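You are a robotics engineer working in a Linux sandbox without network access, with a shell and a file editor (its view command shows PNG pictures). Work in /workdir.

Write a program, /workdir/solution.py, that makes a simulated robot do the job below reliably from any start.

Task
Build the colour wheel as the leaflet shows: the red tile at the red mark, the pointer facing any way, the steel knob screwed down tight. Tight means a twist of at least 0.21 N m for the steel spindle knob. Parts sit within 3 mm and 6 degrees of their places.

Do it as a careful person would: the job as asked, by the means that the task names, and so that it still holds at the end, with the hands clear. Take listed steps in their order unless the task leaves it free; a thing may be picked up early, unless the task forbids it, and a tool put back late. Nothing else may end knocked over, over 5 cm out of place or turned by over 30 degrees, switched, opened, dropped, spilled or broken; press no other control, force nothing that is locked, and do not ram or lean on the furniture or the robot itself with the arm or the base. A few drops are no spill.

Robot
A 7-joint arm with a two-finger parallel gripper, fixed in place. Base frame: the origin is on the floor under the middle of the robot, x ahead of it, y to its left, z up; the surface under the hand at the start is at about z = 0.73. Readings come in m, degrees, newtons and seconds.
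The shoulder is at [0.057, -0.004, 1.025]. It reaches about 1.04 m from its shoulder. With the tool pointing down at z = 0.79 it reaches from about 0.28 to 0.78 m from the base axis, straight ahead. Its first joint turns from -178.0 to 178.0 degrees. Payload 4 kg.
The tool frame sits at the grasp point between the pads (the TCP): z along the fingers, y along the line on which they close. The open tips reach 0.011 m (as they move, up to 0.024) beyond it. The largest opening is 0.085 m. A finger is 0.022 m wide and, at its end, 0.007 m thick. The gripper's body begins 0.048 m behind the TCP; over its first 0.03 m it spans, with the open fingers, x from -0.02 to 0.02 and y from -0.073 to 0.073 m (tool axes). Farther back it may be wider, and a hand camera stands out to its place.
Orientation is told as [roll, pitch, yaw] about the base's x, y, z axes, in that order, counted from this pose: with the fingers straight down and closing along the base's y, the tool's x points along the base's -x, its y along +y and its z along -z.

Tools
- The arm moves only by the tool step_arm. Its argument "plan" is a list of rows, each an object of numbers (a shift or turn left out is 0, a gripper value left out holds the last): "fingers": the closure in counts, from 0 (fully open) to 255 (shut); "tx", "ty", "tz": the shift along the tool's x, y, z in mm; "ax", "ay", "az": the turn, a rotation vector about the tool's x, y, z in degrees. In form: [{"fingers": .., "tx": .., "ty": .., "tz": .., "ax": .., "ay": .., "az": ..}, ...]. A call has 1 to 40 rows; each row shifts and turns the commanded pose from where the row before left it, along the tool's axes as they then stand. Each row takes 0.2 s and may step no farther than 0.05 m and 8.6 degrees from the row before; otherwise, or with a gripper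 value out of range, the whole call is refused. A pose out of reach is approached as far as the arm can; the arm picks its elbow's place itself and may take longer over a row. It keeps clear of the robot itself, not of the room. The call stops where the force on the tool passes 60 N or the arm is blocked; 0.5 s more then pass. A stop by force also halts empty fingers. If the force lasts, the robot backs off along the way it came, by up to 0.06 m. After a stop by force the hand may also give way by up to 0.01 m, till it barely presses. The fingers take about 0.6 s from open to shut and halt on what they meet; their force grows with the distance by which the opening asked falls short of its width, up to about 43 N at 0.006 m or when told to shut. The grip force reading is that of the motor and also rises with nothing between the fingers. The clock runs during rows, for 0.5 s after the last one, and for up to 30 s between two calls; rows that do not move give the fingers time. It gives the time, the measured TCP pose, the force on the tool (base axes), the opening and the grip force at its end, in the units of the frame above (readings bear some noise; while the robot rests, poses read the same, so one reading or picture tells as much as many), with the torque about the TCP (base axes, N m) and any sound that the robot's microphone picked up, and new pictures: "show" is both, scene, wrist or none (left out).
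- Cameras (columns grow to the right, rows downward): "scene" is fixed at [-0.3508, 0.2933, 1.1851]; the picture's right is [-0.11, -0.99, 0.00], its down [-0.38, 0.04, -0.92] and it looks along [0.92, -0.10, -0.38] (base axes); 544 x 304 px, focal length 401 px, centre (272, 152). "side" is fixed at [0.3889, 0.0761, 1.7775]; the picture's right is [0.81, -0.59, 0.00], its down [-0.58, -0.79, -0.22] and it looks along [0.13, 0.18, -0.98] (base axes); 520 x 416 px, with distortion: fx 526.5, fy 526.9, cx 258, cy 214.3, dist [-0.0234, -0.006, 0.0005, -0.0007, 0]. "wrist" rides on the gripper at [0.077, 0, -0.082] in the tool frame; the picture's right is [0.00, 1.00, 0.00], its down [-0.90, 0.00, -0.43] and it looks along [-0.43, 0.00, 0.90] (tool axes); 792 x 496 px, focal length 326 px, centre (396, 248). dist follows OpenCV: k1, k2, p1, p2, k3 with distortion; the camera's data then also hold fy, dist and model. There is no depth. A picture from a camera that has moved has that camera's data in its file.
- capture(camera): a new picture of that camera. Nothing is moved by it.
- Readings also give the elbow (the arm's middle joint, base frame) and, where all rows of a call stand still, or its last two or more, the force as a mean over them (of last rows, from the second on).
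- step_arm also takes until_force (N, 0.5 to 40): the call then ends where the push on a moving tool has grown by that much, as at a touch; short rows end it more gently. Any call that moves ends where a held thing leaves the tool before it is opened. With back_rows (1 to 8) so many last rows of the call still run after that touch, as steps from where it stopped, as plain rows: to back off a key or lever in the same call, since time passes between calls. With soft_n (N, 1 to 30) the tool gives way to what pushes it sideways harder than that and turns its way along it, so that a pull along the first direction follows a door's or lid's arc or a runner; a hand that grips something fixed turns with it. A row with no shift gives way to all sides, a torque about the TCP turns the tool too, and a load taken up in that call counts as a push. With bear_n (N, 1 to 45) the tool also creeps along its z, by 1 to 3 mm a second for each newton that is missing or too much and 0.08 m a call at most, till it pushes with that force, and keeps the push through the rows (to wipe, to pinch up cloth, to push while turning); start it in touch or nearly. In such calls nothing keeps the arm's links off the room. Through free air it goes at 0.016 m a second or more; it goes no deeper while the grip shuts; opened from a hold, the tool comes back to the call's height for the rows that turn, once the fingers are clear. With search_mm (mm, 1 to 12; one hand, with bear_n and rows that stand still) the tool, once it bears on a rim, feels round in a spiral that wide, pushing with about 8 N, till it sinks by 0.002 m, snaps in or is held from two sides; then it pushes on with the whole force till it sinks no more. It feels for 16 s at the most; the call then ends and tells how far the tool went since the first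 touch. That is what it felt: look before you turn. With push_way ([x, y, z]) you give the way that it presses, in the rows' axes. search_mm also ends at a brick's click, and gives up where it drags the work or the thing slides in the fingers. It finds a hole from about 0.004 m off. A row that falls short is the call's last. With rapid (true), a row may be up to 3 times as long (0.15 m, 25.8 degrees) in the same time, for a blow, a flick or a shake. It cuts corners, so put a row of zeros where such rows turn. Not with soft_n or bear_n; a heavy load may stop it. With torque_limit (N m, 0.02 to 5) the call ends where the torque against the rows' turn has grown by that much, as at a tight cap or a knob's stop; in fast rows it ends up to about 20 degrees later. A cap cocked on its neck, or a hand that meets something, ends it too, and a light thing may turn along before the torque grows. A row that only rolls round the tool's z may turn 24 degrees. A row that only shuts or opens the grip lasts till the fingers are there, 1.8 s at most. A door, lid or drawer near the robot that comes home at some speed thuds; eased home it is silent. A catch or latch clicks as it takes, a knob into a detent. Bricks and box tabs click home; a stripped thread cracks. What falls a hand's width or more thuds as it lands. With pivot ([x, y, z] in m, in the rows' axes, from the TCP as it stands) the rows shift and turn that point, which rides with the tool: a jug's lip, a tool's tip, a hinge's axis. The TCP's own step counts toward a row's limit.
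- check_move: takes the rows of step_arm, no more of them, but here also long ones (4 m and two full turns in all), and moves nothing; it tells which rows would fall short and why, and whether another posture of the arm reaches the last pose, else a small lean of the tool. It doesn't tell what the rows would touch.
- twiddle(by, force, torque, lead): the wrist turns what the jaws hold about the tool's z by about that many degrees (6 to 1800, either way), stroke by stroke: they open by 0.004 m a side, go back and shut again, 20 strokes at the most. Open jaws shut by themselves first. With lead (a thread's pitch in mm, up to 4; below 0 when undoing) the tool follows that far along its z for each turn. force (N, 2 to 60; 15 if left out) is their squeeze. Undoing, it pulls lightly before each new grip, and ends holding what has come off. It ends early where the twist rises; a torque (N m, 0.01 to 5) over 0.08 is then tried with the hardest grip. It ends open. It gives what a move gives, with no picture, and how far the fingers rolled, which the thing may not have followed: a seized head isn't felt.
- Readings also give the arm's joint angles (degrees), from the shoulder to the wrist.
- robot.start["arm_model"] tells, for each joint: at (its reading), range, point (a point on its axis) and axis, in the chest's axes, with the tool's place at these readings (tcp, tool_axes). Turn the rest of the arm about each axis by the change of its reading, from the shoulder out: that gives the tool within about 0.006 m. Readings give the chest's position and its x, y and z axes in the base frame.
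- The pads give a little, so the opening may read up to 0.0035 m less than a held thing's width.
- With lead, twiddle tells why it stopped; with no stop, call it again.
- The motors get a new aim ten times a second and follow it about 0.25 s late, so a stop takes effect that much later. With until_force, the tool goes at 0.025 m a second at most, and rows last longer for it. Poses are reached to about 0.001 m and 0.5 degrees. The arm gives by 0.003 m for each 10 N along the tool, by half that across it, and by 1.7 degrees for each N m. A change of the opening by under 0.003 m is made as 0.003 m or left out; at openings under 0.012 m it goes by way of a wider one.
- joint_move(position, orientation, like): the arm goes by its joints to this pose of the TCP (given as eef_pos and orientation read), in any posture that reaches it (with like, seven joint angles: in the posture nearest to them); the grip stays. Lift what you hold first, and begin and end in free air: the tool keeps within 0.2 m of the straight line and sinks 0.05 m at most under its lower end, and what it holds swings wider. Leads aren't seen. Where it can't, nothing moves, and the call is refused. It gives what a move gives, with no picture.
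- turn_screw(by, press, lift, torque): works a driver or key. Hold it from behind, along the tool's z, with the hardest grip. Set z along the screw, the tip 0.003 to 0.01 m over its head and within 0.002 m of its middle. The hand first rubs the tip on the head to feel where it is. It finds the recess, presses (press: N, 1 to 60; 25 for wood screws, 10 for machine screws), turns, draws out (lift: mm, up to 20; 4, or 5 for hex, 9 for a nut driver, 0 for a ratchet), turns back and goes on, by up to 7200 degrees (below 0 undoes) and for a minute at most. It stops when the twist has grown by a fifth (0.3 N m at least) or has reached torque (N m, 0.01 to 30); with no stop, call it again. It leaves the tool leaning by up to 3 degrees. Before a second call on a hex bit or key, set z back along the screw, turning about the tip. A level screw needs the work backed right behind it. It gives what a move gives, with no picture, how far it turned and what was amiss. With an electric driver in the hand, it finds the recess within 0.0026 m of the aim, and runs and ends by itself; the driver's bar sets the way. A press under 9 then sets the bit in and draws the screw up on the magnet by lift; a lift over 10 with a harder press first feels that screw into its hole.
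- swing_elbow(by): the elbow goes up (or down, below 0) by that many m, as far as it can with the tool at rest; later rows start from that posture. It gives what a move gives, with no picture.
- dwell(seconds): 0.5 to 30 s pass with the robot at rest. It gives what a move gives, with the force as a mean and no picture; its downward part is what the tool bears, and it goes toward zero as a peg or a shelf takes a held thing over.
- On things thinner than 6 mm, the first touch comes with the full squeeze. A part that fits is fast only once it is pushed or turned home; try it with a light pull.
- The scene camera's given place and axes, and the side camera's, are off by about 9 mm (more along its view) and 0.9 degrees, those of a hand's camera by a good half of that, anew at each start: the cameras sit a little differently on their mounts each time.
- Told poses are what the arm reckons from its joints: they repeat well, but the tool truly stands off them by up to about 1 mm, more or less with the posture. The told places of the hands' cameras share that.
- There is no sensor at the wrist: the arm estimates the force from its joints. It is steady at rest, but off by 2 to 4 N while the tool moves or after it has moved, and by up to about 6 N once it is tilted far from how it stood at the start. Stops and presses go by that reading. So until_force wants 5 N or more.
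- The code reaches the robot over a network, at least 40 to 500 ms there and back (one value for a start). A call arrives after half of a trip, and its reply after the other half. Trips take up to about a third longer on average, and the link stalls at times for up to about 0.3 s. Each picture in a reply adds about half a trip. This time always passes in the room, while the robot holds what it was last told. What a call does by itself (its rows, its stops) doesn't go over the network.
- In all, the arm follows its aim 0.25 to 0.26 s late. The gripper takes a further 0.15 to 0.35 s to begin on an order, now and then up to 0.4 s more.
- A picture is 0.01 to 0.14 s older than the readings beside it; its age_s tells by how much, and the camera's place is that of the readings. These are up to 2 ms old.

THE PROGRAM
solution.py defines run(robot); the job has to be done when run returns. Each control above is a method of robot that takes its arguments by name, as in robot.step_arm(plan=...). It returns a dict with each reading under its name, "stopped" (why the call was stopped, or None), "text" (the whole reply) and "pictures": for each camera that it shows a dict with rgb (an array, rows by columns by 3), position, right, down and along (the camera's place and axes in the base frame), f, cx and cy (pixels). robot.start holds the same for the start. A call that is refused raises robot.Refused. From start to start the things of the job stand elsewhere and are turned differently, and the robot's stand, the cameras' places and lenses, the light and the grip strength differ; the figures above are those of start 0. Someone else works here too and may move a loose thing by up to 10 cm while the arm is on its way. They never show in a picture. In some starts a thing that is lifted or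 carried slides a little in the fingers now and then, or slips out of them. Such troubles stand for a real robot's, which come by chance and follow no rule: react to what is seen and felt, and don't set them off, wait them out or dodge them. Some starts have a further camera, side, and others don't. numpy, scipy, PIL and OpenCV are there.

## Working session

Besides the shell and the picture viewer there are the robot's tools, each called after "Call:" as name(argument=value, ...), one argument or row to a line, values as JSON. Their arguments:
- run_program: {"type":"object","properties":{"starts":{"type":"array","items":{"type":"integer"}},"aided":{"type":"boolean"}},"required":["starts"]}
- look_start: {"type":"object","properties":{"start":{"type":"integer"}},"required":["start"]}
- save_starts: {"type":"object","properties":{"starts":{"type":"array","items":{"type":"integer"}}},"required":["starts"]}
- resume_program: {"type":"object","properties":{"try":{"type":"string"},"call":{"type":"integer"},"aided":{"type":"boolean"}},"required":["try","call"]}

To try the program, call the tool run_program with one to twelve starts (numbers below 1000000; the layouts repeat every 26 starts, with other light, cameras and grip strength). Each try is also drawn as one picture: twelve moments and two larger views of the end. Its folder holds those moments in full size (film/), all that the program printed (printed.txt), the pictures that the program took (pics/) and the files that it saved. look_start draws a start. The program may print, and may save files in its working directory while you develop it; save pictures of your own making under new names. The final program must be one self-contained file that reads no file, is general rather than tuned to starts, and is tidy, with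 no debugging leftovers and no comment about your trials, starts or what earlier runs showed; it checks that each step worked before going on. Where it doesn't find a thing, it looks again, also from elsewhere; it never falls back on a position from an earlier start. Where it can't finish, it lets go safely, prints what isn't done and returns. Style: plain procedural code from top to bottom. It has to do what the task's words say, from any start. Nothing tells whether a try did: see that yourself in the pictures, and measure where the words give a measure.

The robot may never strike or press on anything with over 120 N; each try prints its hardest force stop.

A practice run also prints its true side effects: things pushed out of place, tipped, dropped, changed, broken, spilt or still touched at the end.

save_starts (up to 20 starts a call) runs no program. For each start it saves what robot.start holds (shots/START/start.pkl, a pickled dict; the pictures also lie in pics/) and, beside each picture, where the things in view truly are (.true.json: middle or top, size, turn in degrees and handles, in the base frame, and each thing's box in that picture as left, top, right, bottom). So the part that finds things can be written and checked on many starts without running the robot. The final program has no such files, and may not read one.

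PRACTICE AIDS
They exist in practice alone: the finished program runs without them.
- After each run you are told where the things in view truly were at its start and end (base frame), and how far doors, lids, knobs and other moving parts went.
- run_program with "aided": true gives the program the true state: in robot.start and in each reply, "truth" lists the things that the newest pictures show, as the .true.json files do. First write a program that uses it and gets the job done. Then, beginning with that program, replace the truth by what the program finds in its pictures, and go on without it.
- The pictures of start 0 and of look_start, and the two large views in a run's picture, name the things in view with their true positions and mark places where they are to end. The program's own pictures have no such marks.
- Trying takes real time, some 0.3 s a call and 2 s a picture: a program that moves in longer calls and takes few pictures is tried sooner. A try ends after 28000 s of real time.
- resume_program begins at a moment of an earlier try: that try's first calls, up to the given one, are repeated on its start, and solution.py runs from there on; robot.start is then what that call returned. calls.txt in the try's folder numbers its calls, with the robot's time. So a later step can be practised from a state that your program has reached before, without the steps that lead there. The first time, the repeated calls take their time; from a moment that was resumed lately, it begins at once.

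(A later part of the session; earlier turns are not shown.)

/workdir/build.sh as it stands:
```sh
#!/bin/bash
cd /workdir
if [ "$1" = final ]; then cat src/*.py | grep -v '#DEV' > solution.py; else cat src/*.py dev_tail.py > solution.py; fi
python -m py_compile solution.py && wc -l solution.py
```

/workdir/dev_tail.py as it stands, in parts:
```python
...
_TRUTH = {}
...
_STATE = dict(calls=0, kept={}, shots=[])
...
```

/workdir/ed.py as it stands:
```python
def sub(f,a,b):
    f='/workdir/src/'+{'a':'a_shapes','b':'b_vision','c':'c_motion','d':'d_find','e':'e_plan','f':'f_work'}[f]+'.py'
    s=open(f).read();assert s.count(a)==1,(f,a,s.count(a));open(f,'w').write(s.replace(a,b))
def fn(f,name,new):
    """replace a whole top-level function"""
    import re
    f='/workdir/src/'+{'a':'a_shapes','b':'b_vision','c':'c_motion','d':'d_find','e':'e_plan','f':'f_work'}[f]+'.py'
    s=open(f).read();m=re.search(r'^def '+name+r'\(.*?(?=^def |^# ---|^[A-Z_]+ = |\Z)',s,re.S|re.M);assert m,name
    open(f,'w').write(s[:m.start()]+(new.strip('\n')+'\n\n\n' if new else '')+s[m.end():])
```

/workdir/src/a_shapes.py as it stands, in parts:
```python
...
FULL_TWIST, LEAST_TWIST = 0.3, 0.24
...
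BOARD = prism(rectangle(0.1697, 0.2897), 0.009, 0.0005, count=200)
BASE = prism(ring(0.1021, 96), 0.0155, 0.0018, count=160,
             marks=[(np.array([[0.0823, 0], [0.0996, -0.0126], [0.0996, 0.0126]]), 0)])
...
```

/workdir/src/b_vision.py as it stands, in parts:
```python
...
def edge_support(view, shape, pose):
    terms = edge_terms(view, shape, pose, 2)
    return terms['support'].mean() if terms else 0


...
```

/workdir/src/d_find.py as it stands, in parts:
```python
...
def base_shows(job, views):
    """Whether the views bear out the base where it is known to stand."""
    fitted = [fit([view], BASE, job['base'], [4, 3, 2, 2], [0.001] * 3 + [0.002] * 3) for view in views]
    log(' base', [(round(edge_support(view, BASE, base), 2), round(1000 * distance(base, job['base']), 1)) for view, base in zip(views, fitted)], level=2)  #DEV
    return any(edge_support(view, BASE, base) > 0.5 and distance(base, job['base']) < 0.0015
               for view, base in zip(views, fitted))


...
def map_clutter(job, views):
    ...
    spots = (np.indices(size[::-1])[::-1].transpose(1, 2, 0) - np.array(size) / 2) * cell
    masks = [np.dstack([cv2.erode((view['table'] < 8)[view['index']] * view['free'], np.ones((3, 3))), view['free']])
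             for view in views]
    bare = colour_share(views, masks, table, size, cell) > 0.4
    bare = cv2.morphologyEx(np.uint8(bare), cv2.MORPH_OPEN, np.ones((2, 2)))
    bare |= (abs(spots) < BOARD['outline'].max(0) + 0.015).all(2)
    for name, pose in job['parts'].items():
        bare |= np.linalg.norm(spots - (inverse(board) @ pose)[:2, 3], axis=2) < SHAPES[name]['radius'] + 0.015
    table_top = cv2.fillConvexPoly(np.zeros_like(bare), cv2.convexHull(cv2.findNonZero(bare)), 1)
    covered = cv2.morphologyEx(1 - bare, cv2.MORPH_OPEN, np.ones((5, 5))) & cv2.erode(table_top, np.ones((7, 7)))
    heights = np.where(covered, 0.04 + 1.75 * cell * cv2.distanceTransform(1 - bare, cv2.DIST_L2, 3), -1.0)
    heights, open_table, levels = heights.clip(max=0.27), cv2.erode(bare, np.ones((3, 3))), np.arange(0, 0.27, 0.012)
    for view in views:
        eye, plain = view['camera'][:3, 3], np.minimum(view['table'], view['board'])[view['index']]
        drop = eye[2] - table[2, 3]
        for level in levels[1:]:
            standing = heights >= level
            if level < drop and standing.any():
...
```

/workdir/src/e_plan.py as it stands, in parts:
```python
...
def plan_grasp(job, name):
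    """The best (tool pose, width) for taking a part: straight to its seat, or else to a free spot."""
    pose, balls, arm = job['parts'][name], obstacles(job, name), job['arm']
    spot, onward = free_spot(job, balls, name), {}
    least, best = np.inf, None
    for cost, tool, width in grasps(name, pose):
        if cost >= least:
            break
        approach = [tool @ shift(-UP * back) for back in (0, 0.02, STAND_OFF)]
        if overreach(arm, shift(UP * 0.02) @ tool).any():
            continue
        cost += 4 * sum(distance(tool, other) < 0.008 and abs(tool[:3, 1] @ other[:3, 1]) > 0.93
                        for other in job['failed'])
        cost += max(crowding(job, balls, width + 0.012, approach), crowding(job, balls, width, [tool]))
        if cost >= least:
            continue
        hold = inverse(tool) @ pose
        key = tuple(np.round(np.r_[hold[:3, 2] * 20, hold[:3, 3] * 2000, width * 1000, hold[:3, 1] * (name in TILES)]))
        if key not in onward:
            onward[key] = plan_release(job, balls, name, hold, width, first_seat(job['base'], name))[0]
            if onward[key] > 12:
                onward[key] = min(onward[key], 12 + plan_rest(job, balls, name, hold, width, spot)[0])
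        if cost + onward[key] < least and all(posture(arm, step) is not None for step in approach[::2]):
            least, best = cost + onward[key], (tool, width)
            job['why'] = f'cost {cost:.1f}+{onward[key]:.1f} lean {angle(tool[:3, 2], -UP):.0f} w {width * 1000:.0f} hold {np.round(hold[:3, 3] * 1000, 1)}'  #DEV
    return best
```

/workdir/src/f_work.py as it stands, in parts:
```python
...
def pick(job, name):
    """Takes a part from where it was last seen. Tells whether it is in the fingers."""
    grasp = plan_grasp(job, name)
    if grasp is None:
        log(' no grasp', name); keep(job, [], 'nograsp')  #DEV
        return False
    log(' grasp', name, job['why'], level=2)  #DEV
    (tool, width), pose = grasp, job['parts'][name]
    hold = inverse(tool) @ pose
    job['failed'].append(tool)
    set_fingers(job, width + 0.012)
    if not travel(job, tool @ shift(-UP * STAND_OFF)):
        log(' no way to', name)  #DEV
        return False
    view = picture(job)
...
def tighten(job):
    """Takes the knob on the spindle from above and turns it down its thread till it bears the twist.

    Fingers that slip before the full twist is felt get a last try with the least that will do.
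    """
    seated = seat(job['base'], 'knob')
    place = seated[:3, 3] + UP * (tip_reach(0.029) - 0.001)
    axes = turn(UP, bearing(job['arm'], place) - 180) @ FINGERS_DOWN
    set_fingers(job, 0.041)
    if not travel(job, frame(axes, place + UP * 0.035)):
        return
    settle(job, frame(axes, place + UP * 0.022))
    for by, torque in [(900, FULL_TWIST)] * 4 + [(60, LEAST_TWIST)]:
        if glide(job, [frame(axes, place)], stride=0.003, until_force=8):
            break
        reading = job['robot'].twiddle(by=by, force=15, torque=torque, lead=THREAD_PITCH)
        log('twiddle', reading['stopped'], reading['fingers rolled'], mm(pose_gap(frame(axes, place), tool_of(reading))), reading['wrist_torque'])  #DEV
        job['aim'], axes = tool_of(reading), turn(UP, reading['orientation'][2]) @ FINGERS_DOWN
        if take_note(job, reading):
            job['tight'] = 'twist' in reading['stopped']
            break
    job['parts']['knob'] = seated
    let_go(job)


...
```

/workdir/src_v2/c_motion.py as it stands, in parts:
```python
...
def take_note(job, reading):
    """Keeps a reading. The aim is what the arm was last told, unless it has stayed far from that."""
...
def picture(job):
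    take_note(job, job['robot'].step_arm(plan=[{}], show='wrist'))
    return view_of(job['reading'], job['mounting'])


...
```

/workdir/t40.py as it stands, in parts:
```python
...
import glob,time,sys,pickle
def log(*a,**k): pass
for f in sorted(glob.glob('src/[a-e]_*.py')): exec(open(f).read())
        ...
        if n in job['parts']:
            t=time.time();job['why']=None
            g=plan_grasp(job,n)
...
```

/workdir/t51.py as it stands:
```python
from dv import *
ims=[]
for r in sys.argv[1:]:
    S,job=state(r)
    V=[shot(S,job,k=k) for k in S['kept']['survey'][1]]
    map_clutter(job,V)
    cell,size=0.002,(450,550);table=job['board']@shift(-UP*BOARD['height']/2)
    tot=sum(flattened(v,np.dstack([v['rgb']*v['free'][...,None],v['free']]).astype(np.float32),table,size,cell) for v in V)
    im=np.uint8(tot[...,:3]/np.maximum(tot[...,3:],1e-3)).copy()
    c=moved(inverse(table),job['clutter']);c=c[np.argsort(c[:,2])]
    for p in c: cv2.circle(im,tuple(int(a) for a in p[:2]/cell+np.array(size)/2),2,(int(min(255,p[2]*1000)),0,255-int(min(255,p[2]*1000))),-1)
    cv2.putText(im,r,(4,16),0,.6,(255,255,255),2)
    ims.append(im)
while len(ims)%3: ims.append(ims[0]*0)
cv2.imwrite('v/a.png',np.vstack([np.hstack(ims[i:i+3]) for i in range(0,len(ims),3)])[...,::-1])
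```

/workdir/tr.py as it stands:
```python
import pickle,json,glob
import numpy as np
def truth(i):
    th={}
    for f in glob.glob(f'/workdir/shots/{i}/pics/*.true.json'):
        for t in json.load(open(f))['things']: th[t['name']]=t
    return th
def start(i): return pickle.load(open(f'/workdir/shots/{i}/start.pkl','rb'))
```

View /workdir/v/a.png

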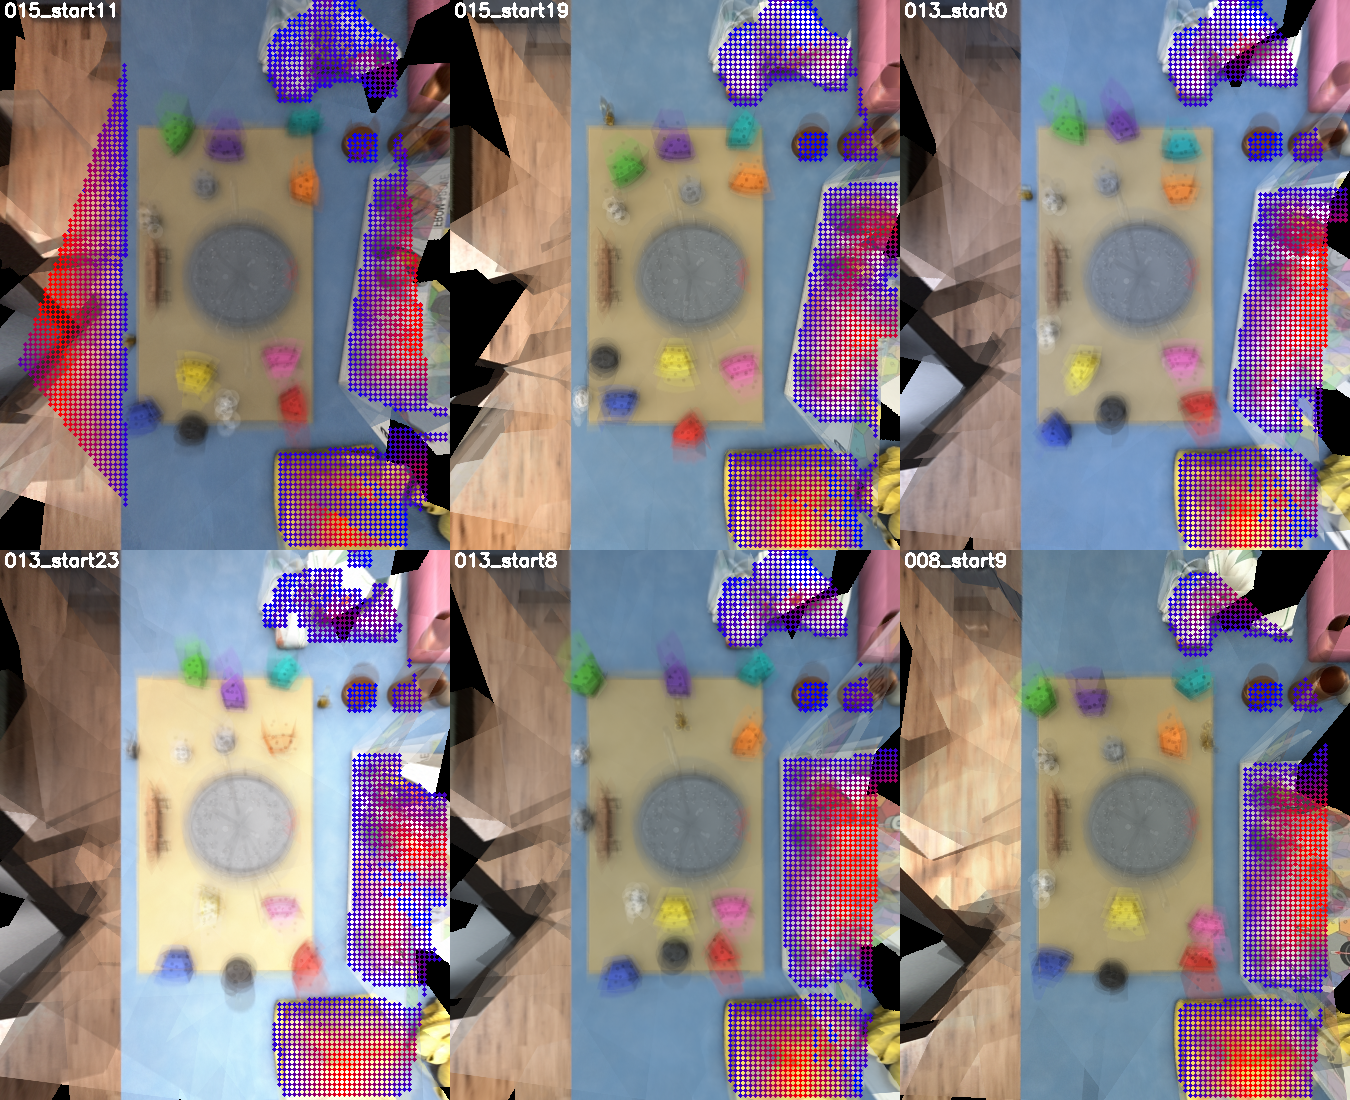

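```bash
cd /workdir && grep -h ' base \[' runs/015*/dev.log | sed 's/np.float64//g' | cut -c1-100 | awk '{printf "%s | ", $0} NR%2==0 {print ""}'; grep -h ' stays' runs/015*/dev.log | cut -c1-100;  grep -h ' check' runs/015*/dev.log | awk '{printf "%s %s, ", $4,$5}'; echo; sed -n '/\[49[5-9]\]\|\[5[0-9][0-9]\]/p' runs/015_start19/dev.log | cut -c1-170 | grep -v route
```

```text
2 [60]  base [((0.76), (0.6)), ((0.75), (0.5))] | 2 [89]  base [((0.68), (0.5)), ((0.69), (0.4))] | 
2 [132]  base [((0.49), (0.3)), ((0.6), (0.3))] | 2 [165]  base [((0.49), (0.3)), ((0.6), (0.3))] | 
2 [197]  base [((0.61), (0.3)), ((0.63), (0.2))] | 2 [225]  base [((0.59), (0.5)), ((0.59), (0.4))] | 
2 [254]  base [((0.51), (0.4)), ((0.51), (0.6))] | 2 [286]  base [((0.43), (0.4)), ((0.6), (0.4))] | 
2 [319]  base [((0.46), (0.3)), ((0.46), (0.6))] | 2 [326]  base [((0.78), (0.4)), ((0.83), (0.4)), ((0.79), (0.1))] | 
2 [355]  base [((0.46), (0.4)), ((0.49), (0.3))] | 2 [362]  base [((0.79), (0.2)), ((0.82), (0.3)), ((0.8), (0.3))] | 
2 [391]  base [((0.48), (0.2)), ((0.51), (0.4))] | 2 [61]  base [((0.85), (0.5)), ((0.78), (0.4))] | 
2 [88]  base [((0.91), (0.5)), ((0.77), (0.2))] | 2 [111]  base [((0.72), (0.4)), ((0.72), (0.4))] | 
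2 [140]  base [((0.49), (0.2)), ((0.66), (0.4))] | 2 [170]  base [((0.52), (0.6)), ((0.69), (0.4))] | 
2 [199]  base [((0.64), (0.4)), ((0.68), (0.2))] | 2 [245]  base [((0.66), (0.5)), ((0.65), (0.1))] | 
2 [275]  base [((0.6), (0.2)), ((0.53), (0.2))] | 2 [301]  base [((0.64), (0.5)), ((0.83), (0.5))] | 
2 [326]  base [((0.56), (0.2)), ((0.6), (0.5))] | 2 [358]  base [((0.54), (0.5)), ((0.54), (0.3))] | 
2 [387]  base [((0.56), (0.4)), ((0.53), (0.2))] | 2 [417]  base [((0.59), (0.5)), ((0.54), (0.3))] | 
2 [447]  base [((0.64), (0.3)), ((0.58), (0.5))] | 2 [475]  base [((0.66), (0.5)), ((0.65), (0.4))] | 
2 [504]  base [((0.73), (0.2)), ((0.7), (0.3))] | 2 [522]  base [((0.71), (0.4)), ((0.69), (0.3))] | 
2 [60]  stays red [0.81 0.24 0.67 0.24 0.24] err [-0.4 -0.3 -0.7] tilt 0/0
2 [89]  stays orange [0.86 0.36 0.6  0.43 0.34] err [ 0.5 -0.4 -0.7] tilt 0/0
2 [132]  stays yellow [0.89 0.27 0.64 0.49 0.3 ] err [-0.5 -0.5 -0.7] tilt 0/0
2 [165]  stays green [0.79 0.3  0.35 0.44 0.25] err [-0.7 -0.3 -0.7] tilt 0/0
2 [197]  stays teal [0.79 0.31 0.62 0.42 0.27] err [-0.7 -0.3 -0.7] tilt 0/0
2 [225]  stays blue [0.81 0.29 0.55 0.33 0.25] err [-0.5 -0.2 -0.7] tilt 0/0
2 [254]  stays purple [0.76 0.26 0.48 0.35 0.25] err [-0.5 -0.1 -0.7] tilt 0/0
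2 [286]  stays pink [0.77 0.35 0.45 0.39 0.35] err [ 0.6 -0.3 -0.7] tilt 0/0
2 [319]  stays black [0.7  0.27 0.42 0.38 0.27] err [-0.5 -0.3 -0.7] tilt 0/0
2 [355]  stays grey [0.67 0.3  0.47 0.31 0.36] err [ 0.5 -0.3 -0.7] tilt 0/0
2 [391]  stays white [0.72 0.33 0.41 0.4  0.35] err [-0.5 -0.3 -0.7] tilt 0/0
2 [61]  stays red [0.87 0.26 0.67 0.33 0.2 ] err [ 0.5 -0.2 -0.3] tilt 0/0
2 [111]  stays orange [0.87 0.33 0.64 0.39 0.26] err [ 0.4 -0.3 -0.3] tilt 0/0
2 [140]  stays yellow [0.89 0.26 0.69 0.48 0.3 ] err [ 0.5 -0.4 -0.3] tilt 0/0
2 [170]  stays green [0.81 0.25 0.48 0.46 0.27] err [ 0.4 -0.3 -0.3] tilt 0/0
2 [199]  stays teal [0.84 0.37 0.69 0.32 0.23] err [ 0.4 -0.4 -0.3] tilt 0/0
2 [245]  stays blue [0.79 0.26 0.55 0.45 0.24] err [-0.6 -0.3 -0.3] tilt 0/0
2 [275]  stays purple [0.87 0.24 0.46 0.36 0.2 ] err [ 0.3 -0.3 -0.3] tilt 0/0
2 [326]  stays pink [0.81 0.31 0.62 0.33 0.25] err [ 0.4 -0.3 -0.3] tilt 0/0
2 [358]  stays black [0.76 0.23 0.41 0.43 0.27] err [-0.6 -0.3 -0.3] tilt 0/0
2 [387]  stays grey [0.72 0.25 0.38 0.39 0.32] err [-0.6 -0.3 -0.3] tilt 0/0
2 [417]  stays white [0.74 0.35 0.46 0.41 0.36] err [-0.6 -0.3 -0.3] tilt 0/0
2 [447]  stays spacer [0.74 0.43 0.52 0.53 0.45] err [ 0.4 -0.3 -0.3] tilt 0/180
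2 [475]  stays pointer [0.82 0.28 0.5  0.5  0.34] err [ 0.4 -0.3  0.2] tilt 0/0
2 [504]  stays knob [0.76 0.27 0.49 0.39 0.31] err [ 0.4 -0.3  0.3] tilt 0/0
2 [522]  stays knob [0.71 0.28 0.48 0.36 0.29] err [ 0.4 -0.3 -0.3] tilt 0/0
red 0.74, orange 0.77, yellow 0.86, green 0.8, teal 0.8, blue 0.76, purple 0.75, pink 0.82, red 0.8, orange 0.81, yellow 0.9, green 0.88, teal 0.74, blue 0.75, purple 0.74, pink 0.82, red 0.39, orange 0.78, yellow 0.9, green 0.85, teal 0.48, blue 0.74, purple 0.74, pink 0.8, 
2 [495]  enter knob False [ 0.3  0.7  2.3  0.1 -0.5  0.3] [0.4, -0.1, 1.0]
2 [504]  stays knob [0.76 0.27 0.49 0.39 0.31] err [ 0.4 -0.3  0.3] tilt 0/0
2 [504]  base [(np.float64(0.73), np.float64(0.2)), (np.float64(0.7), np.float64(0.3))]
2 [507]   settle [ 1.2 -0.1 -0.7  0.  -0.2  0.1]
2 [508]   settle [-0.4  0.2 -0.1  0.1 -0.3  0.1]
1 [511] twiddle None 880.0 [  -0.1    0.1   -2.    -0.3   -0.3 -160. ] [0.27, 0.05, 0.24]
1 [513] twiddle None 900.0 [-0.3  0.2 -2.1 -0.2 -0.1 -0.3] [-0.03, 0.02, 0.12]
1 [515]    text twiddle stopped: the twist at the wrist rose to the torque asked for
1 [515] twiddle the twist at the wrist rose to the torque asked for 383.0 [ -0.5  -0.1  -2.2   0.1   0.1 132.9] [-0.03, -0.14, 0.1]
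2 [522]  stays knob [0.71 0.28 0.48 0.36 0.29] err [ 0.4 -0.3 -0.3] tilt 0/0
2 [522]  base [(np.float64(0.71), np.float64(0.4)), (np.float64(0.69), np.float64(0.3))]
1 [522] DONE knob 2 [0. 0. 0.]
1 [527]  check red 0.39
2 [527]  check orange 0.78
2 [527]  check yellow 0.9
2 [527]  check green 0.85
2 [527]  check teal 0.48
2 [527]  check blue 0.74
2 [527]  check purple 0.74
2 [527]  check pink 0.8
1 [528] cpu 110 pictures 116
```

```bash
cd /workdir && cat runs/014_start8/printed.txt | cut -c1-260 | head -40; cat runs/012_start4/printed.txt | cut -c1-260 | head -30; tail -5 runs/015_start19/calls.txt | cut -c1-200; ls runs/015_start19
```

```text
s [0.5516, 0.2957, 0.8583] [0.0, -3.1, 90.2] [0.3, 1.5, -0.1] 0.0292 t: 1365.7 | joints allow a turn about the tool's z of: [90.0, -340.0] [([0.551, 0.296, 0.835], 2, 119.0)]
t [0.5504, 0.2947, 0.8579] [2.2, -2.5, 49.9] [1.1, -0.6, -0.5] 0.0444 t: 1380.0 | mean force: [1.14, -0.44, -0.35] | fingers rolled: 100.0 | strokes: 2 [([0.551, 0.297, 0.831], 0, 20.0)]
  pic [0.5504, 0.2947, 0.8579] [2.2, -2.5, 49.9] [1.1, -0.6, -0.5] 0.0444 t: 1380.8 | mean force: [1.15, -0.7, -0.5] | joints allow a turn about the tool's z of: [50.0, -360.0] [([0.551, 0.297, 0.831], 0, 20.0)]
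t [0.5515, 0.2954, 0.8583] [0.4, -3.2, 69.9] [1.9, 0.6, 0.9] 0.0444 t: 1402.5 | mean force: [1.65, 0.76, 0.74] | fingers rolled: 100.0 | strokes: 3 [([0.552, 0.297, 0.831], 0, -80.0)]
  pic [0.5516, 0.2954, 0.8584] [0.4, -3.2, 69.9] [2.0, 0.7, 0.9] 0.0444 t: 1403.3 | mean force: [1.97, 0.67, 0.88] | joints allow a turn about the tool's z of: [70.0, -350.0] [([0.552, 0.297, 0.831], 0, -80.0)]
t [0.5512, 0.294, 0.8628] [2.5, -2.2, 41.0] [0.8, 0.1, -0.2] 0.0 t: 1420.0 | mean force: [1.41, -0.28, 0.93] | fingers rolled: 21.0 | strokes: 1 | stopped: the grip shut on nothing [([0.551, 0.297, 0.831], 0, -113.0)]
  pic [0.5513, 0.294, 0.8628] [2.4, -2.2, 41.0] [1.0, 0.0, -0.2] 0.0 t: 1420.8 | mean force: [0.86, 0.07, -0.09] | joints allow a turn about the tool's z of: [40.0, -360.0] [([0.551, 0.297, 0.831], 0, -113.0)]
t [0.5513, 0.294, 0.8628] [2.4, -2.2, 41.0] [0.9, 0.0, -0.2] 0.0 t: 1423.0 | mean force: [0.97, 0.07, -0.2] | fingers rolled: 0.0 | strokes: 0 | stopped: the jaws are shut, and hold nothing [([0.551, 0.297, 0.831], 0, -113.0)]
  pic [0.5513, 0.294, 0.8628] [2.4, -2.2, 41.0] [0.9, 0.0, -0.2] 0.0 t: 1423.8 | mean force: [0.98, 0.09, -0.22] | joints allow a turn about the tool's z of: [40.0, -360.0] [([0.551, 0.297, 0.831], 0, -113.0)]
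0]]
fingers rolled: 40.0
strokes: 1 [0.07, 0.0, -0.01] [0.1, 0.6, 70.7]
0]]
fingers rolled: 40.0
strokes: 1 [-0.23, -0.09, -0.03] [-0.4, 0.6, 30.8]
-:112.4/0.01 -:113.7/0.0 -:115.4/-0.05 -:116.9/-0.03 -:118.2/-0.01 -:119.7/0.0 +:118.4/-0.08 +:116.9/-0.05 +:115.5/-0.01 +:113.8/0.0 +:112.3/-0.06 +:110.9/-0.05 +:109.2/-0.01 +:107.9/-0.04 +:106.5/-0.03 +:104.7/-0.02 b:110.9/-0.11
[0.6578, 0.2623, 0.8494]
[0.6524, 0.2712, 0.8489] [5.9, -10.2, -0.6] None
524 1883.1 s step_arm
525 1884.2 s step_arm
526 1893.1 s step_arm
527 1894.1 s step_arm
528 1895.8 s step_arm
calls.txt
dev.log
dev.pkl
film
film.png
pics
printed.txt
solution.py
```

```bash
cd /workdir && python - <<'E'
from ed import *
sub('d',"""    table_top = cv2.fillConvexPoly(np.zeros_like(bare), cv2.convexHull(cv2.findNonZero(bare)), 1)
""","""    pieces = cv2.connectedComponents(bare)[1]
    behind_front = spots[..., 0] > -BOARD['outline'][:, 0].max()
    table_cells = cv2.findNonZero(bare & (behind_front | (pieces == pieces[size[1] // 2, size[0] // 2])))
    table_top = cv2.fillConvexPoly(np.zeros_like(bare), cv2.convexHull(table_cells), 1)
""")
sub('d',"edge_support(view, BASE, base) > 0.5 and","edge_support(view, BASE, base) > 0.42 and")
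sub('f',"""    grasp = plan_grasp(job, name)
    if grasp is None:
""","""    apart = np.linalg.norm(job['clutter'][:, :2] - job['parts'][name][:2, 3], axis=1)
    grasp = plan_grasp(job, name) or plan_grasp(dict(job, clutter=job['clutter'][apart > 0.1]), name)
    if grasp is None:
""")
sub('f',"""    log(' grasp', name, job['why'], level=2)  #DEV""","""    log(' grasp', name, _STATE['why'], level=2)  #DEV""")
sub('e',"job['why'] =","_STATE['why'] =")
sub('f',"""    for by, torque in [(900, FULL_TWIST)] * 4 + [(60, LEAST_TWIST)]:""","""    for by, torque in [(900, FULL_TWIST)] * 5 + [(60, LEAST_TWIST)]:""")
sub('f',"""        if take_note(job, reading):
            job['tight'] = 'twist' in reading['stopped']
            break
""","""        stopped = take_note(job, reading) or ''
        picture(job); log('  knob', _TRUTH.get('knob', {}).get('yaw'), _TRUTH.get('knob', {}).get('centre'))  #DEV
        job['tight'] = 'twist' in stopped and abs(reading['fingers rolled']) < 90
        if job['tight'] or 'shut' in stopped:
            break
""")
sub('f',"""    Fingers that slip before the full twist is felt get a last try with the least that will do.
""","""    The knob is tight once a fresh try meets the twist at once. Fingers that slip before
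    the full twist is felt get a last try with the least that will do.
""")
s=open('t40.py').read().replace("job['why']","_STATE['why']").replace("def log(","_STATE={}\ndef log(");open('t40.py','w').write(s)
s=open('dv.py').read().replace("def log(","_STATE={};_TRUTH={}\ndef log(");open('dv.py','w').write(s)
E
python t51.py 015_start11 015_start19 013_start0 013_start23 013_start8 008_start9; ./build.sh
```

```text
1493 solution.py
```

View /workdir/v/a.png

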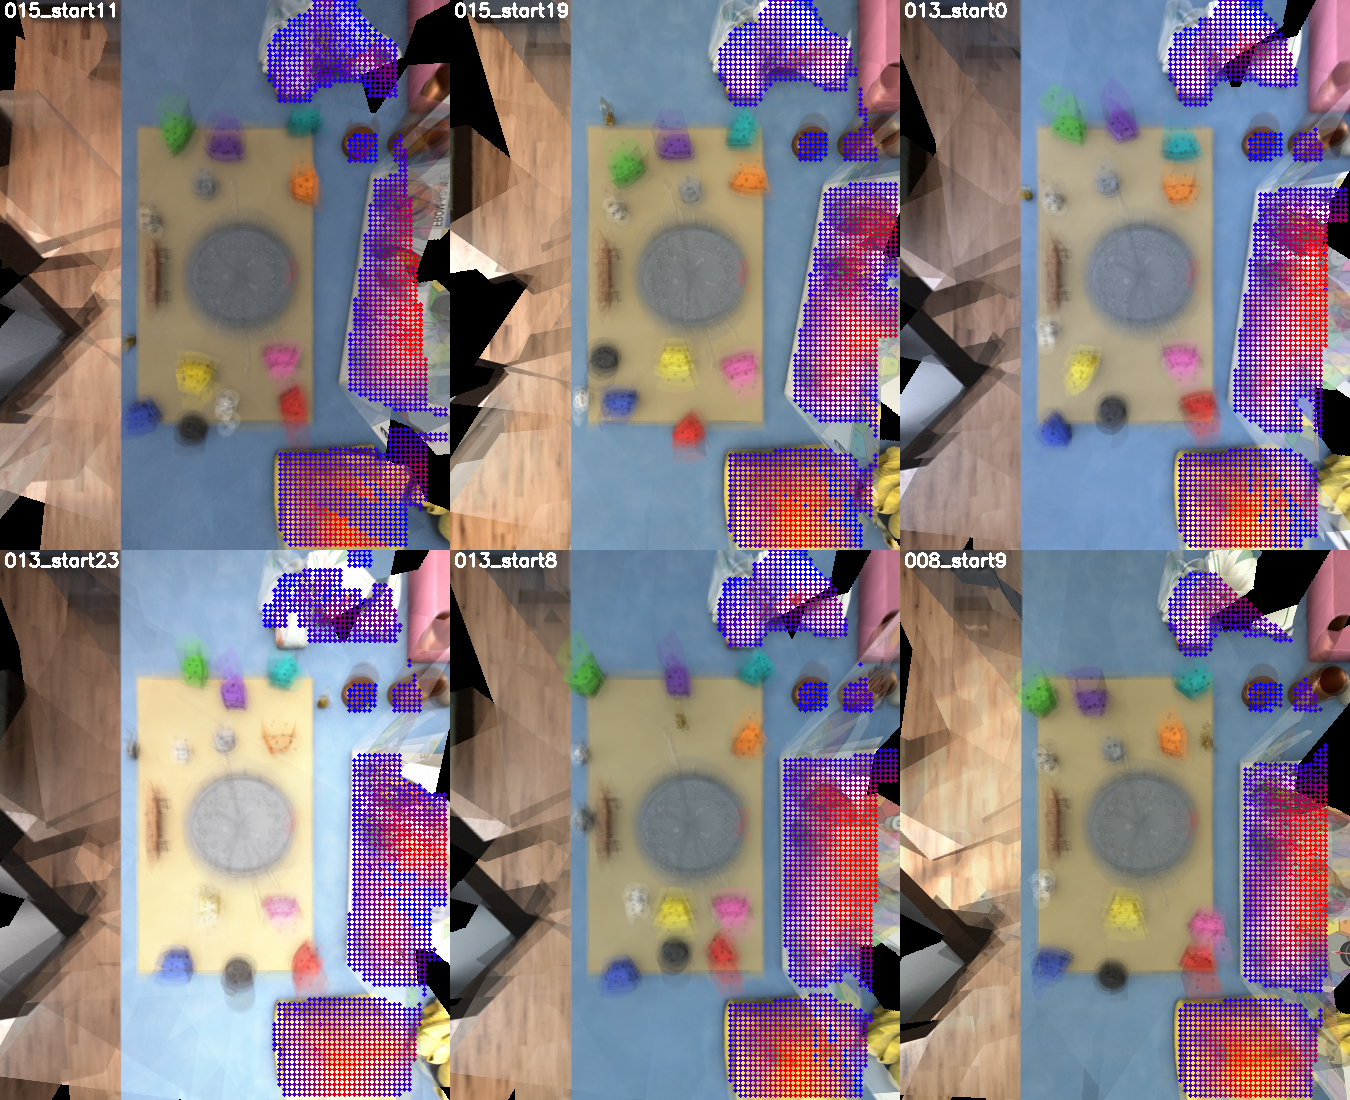

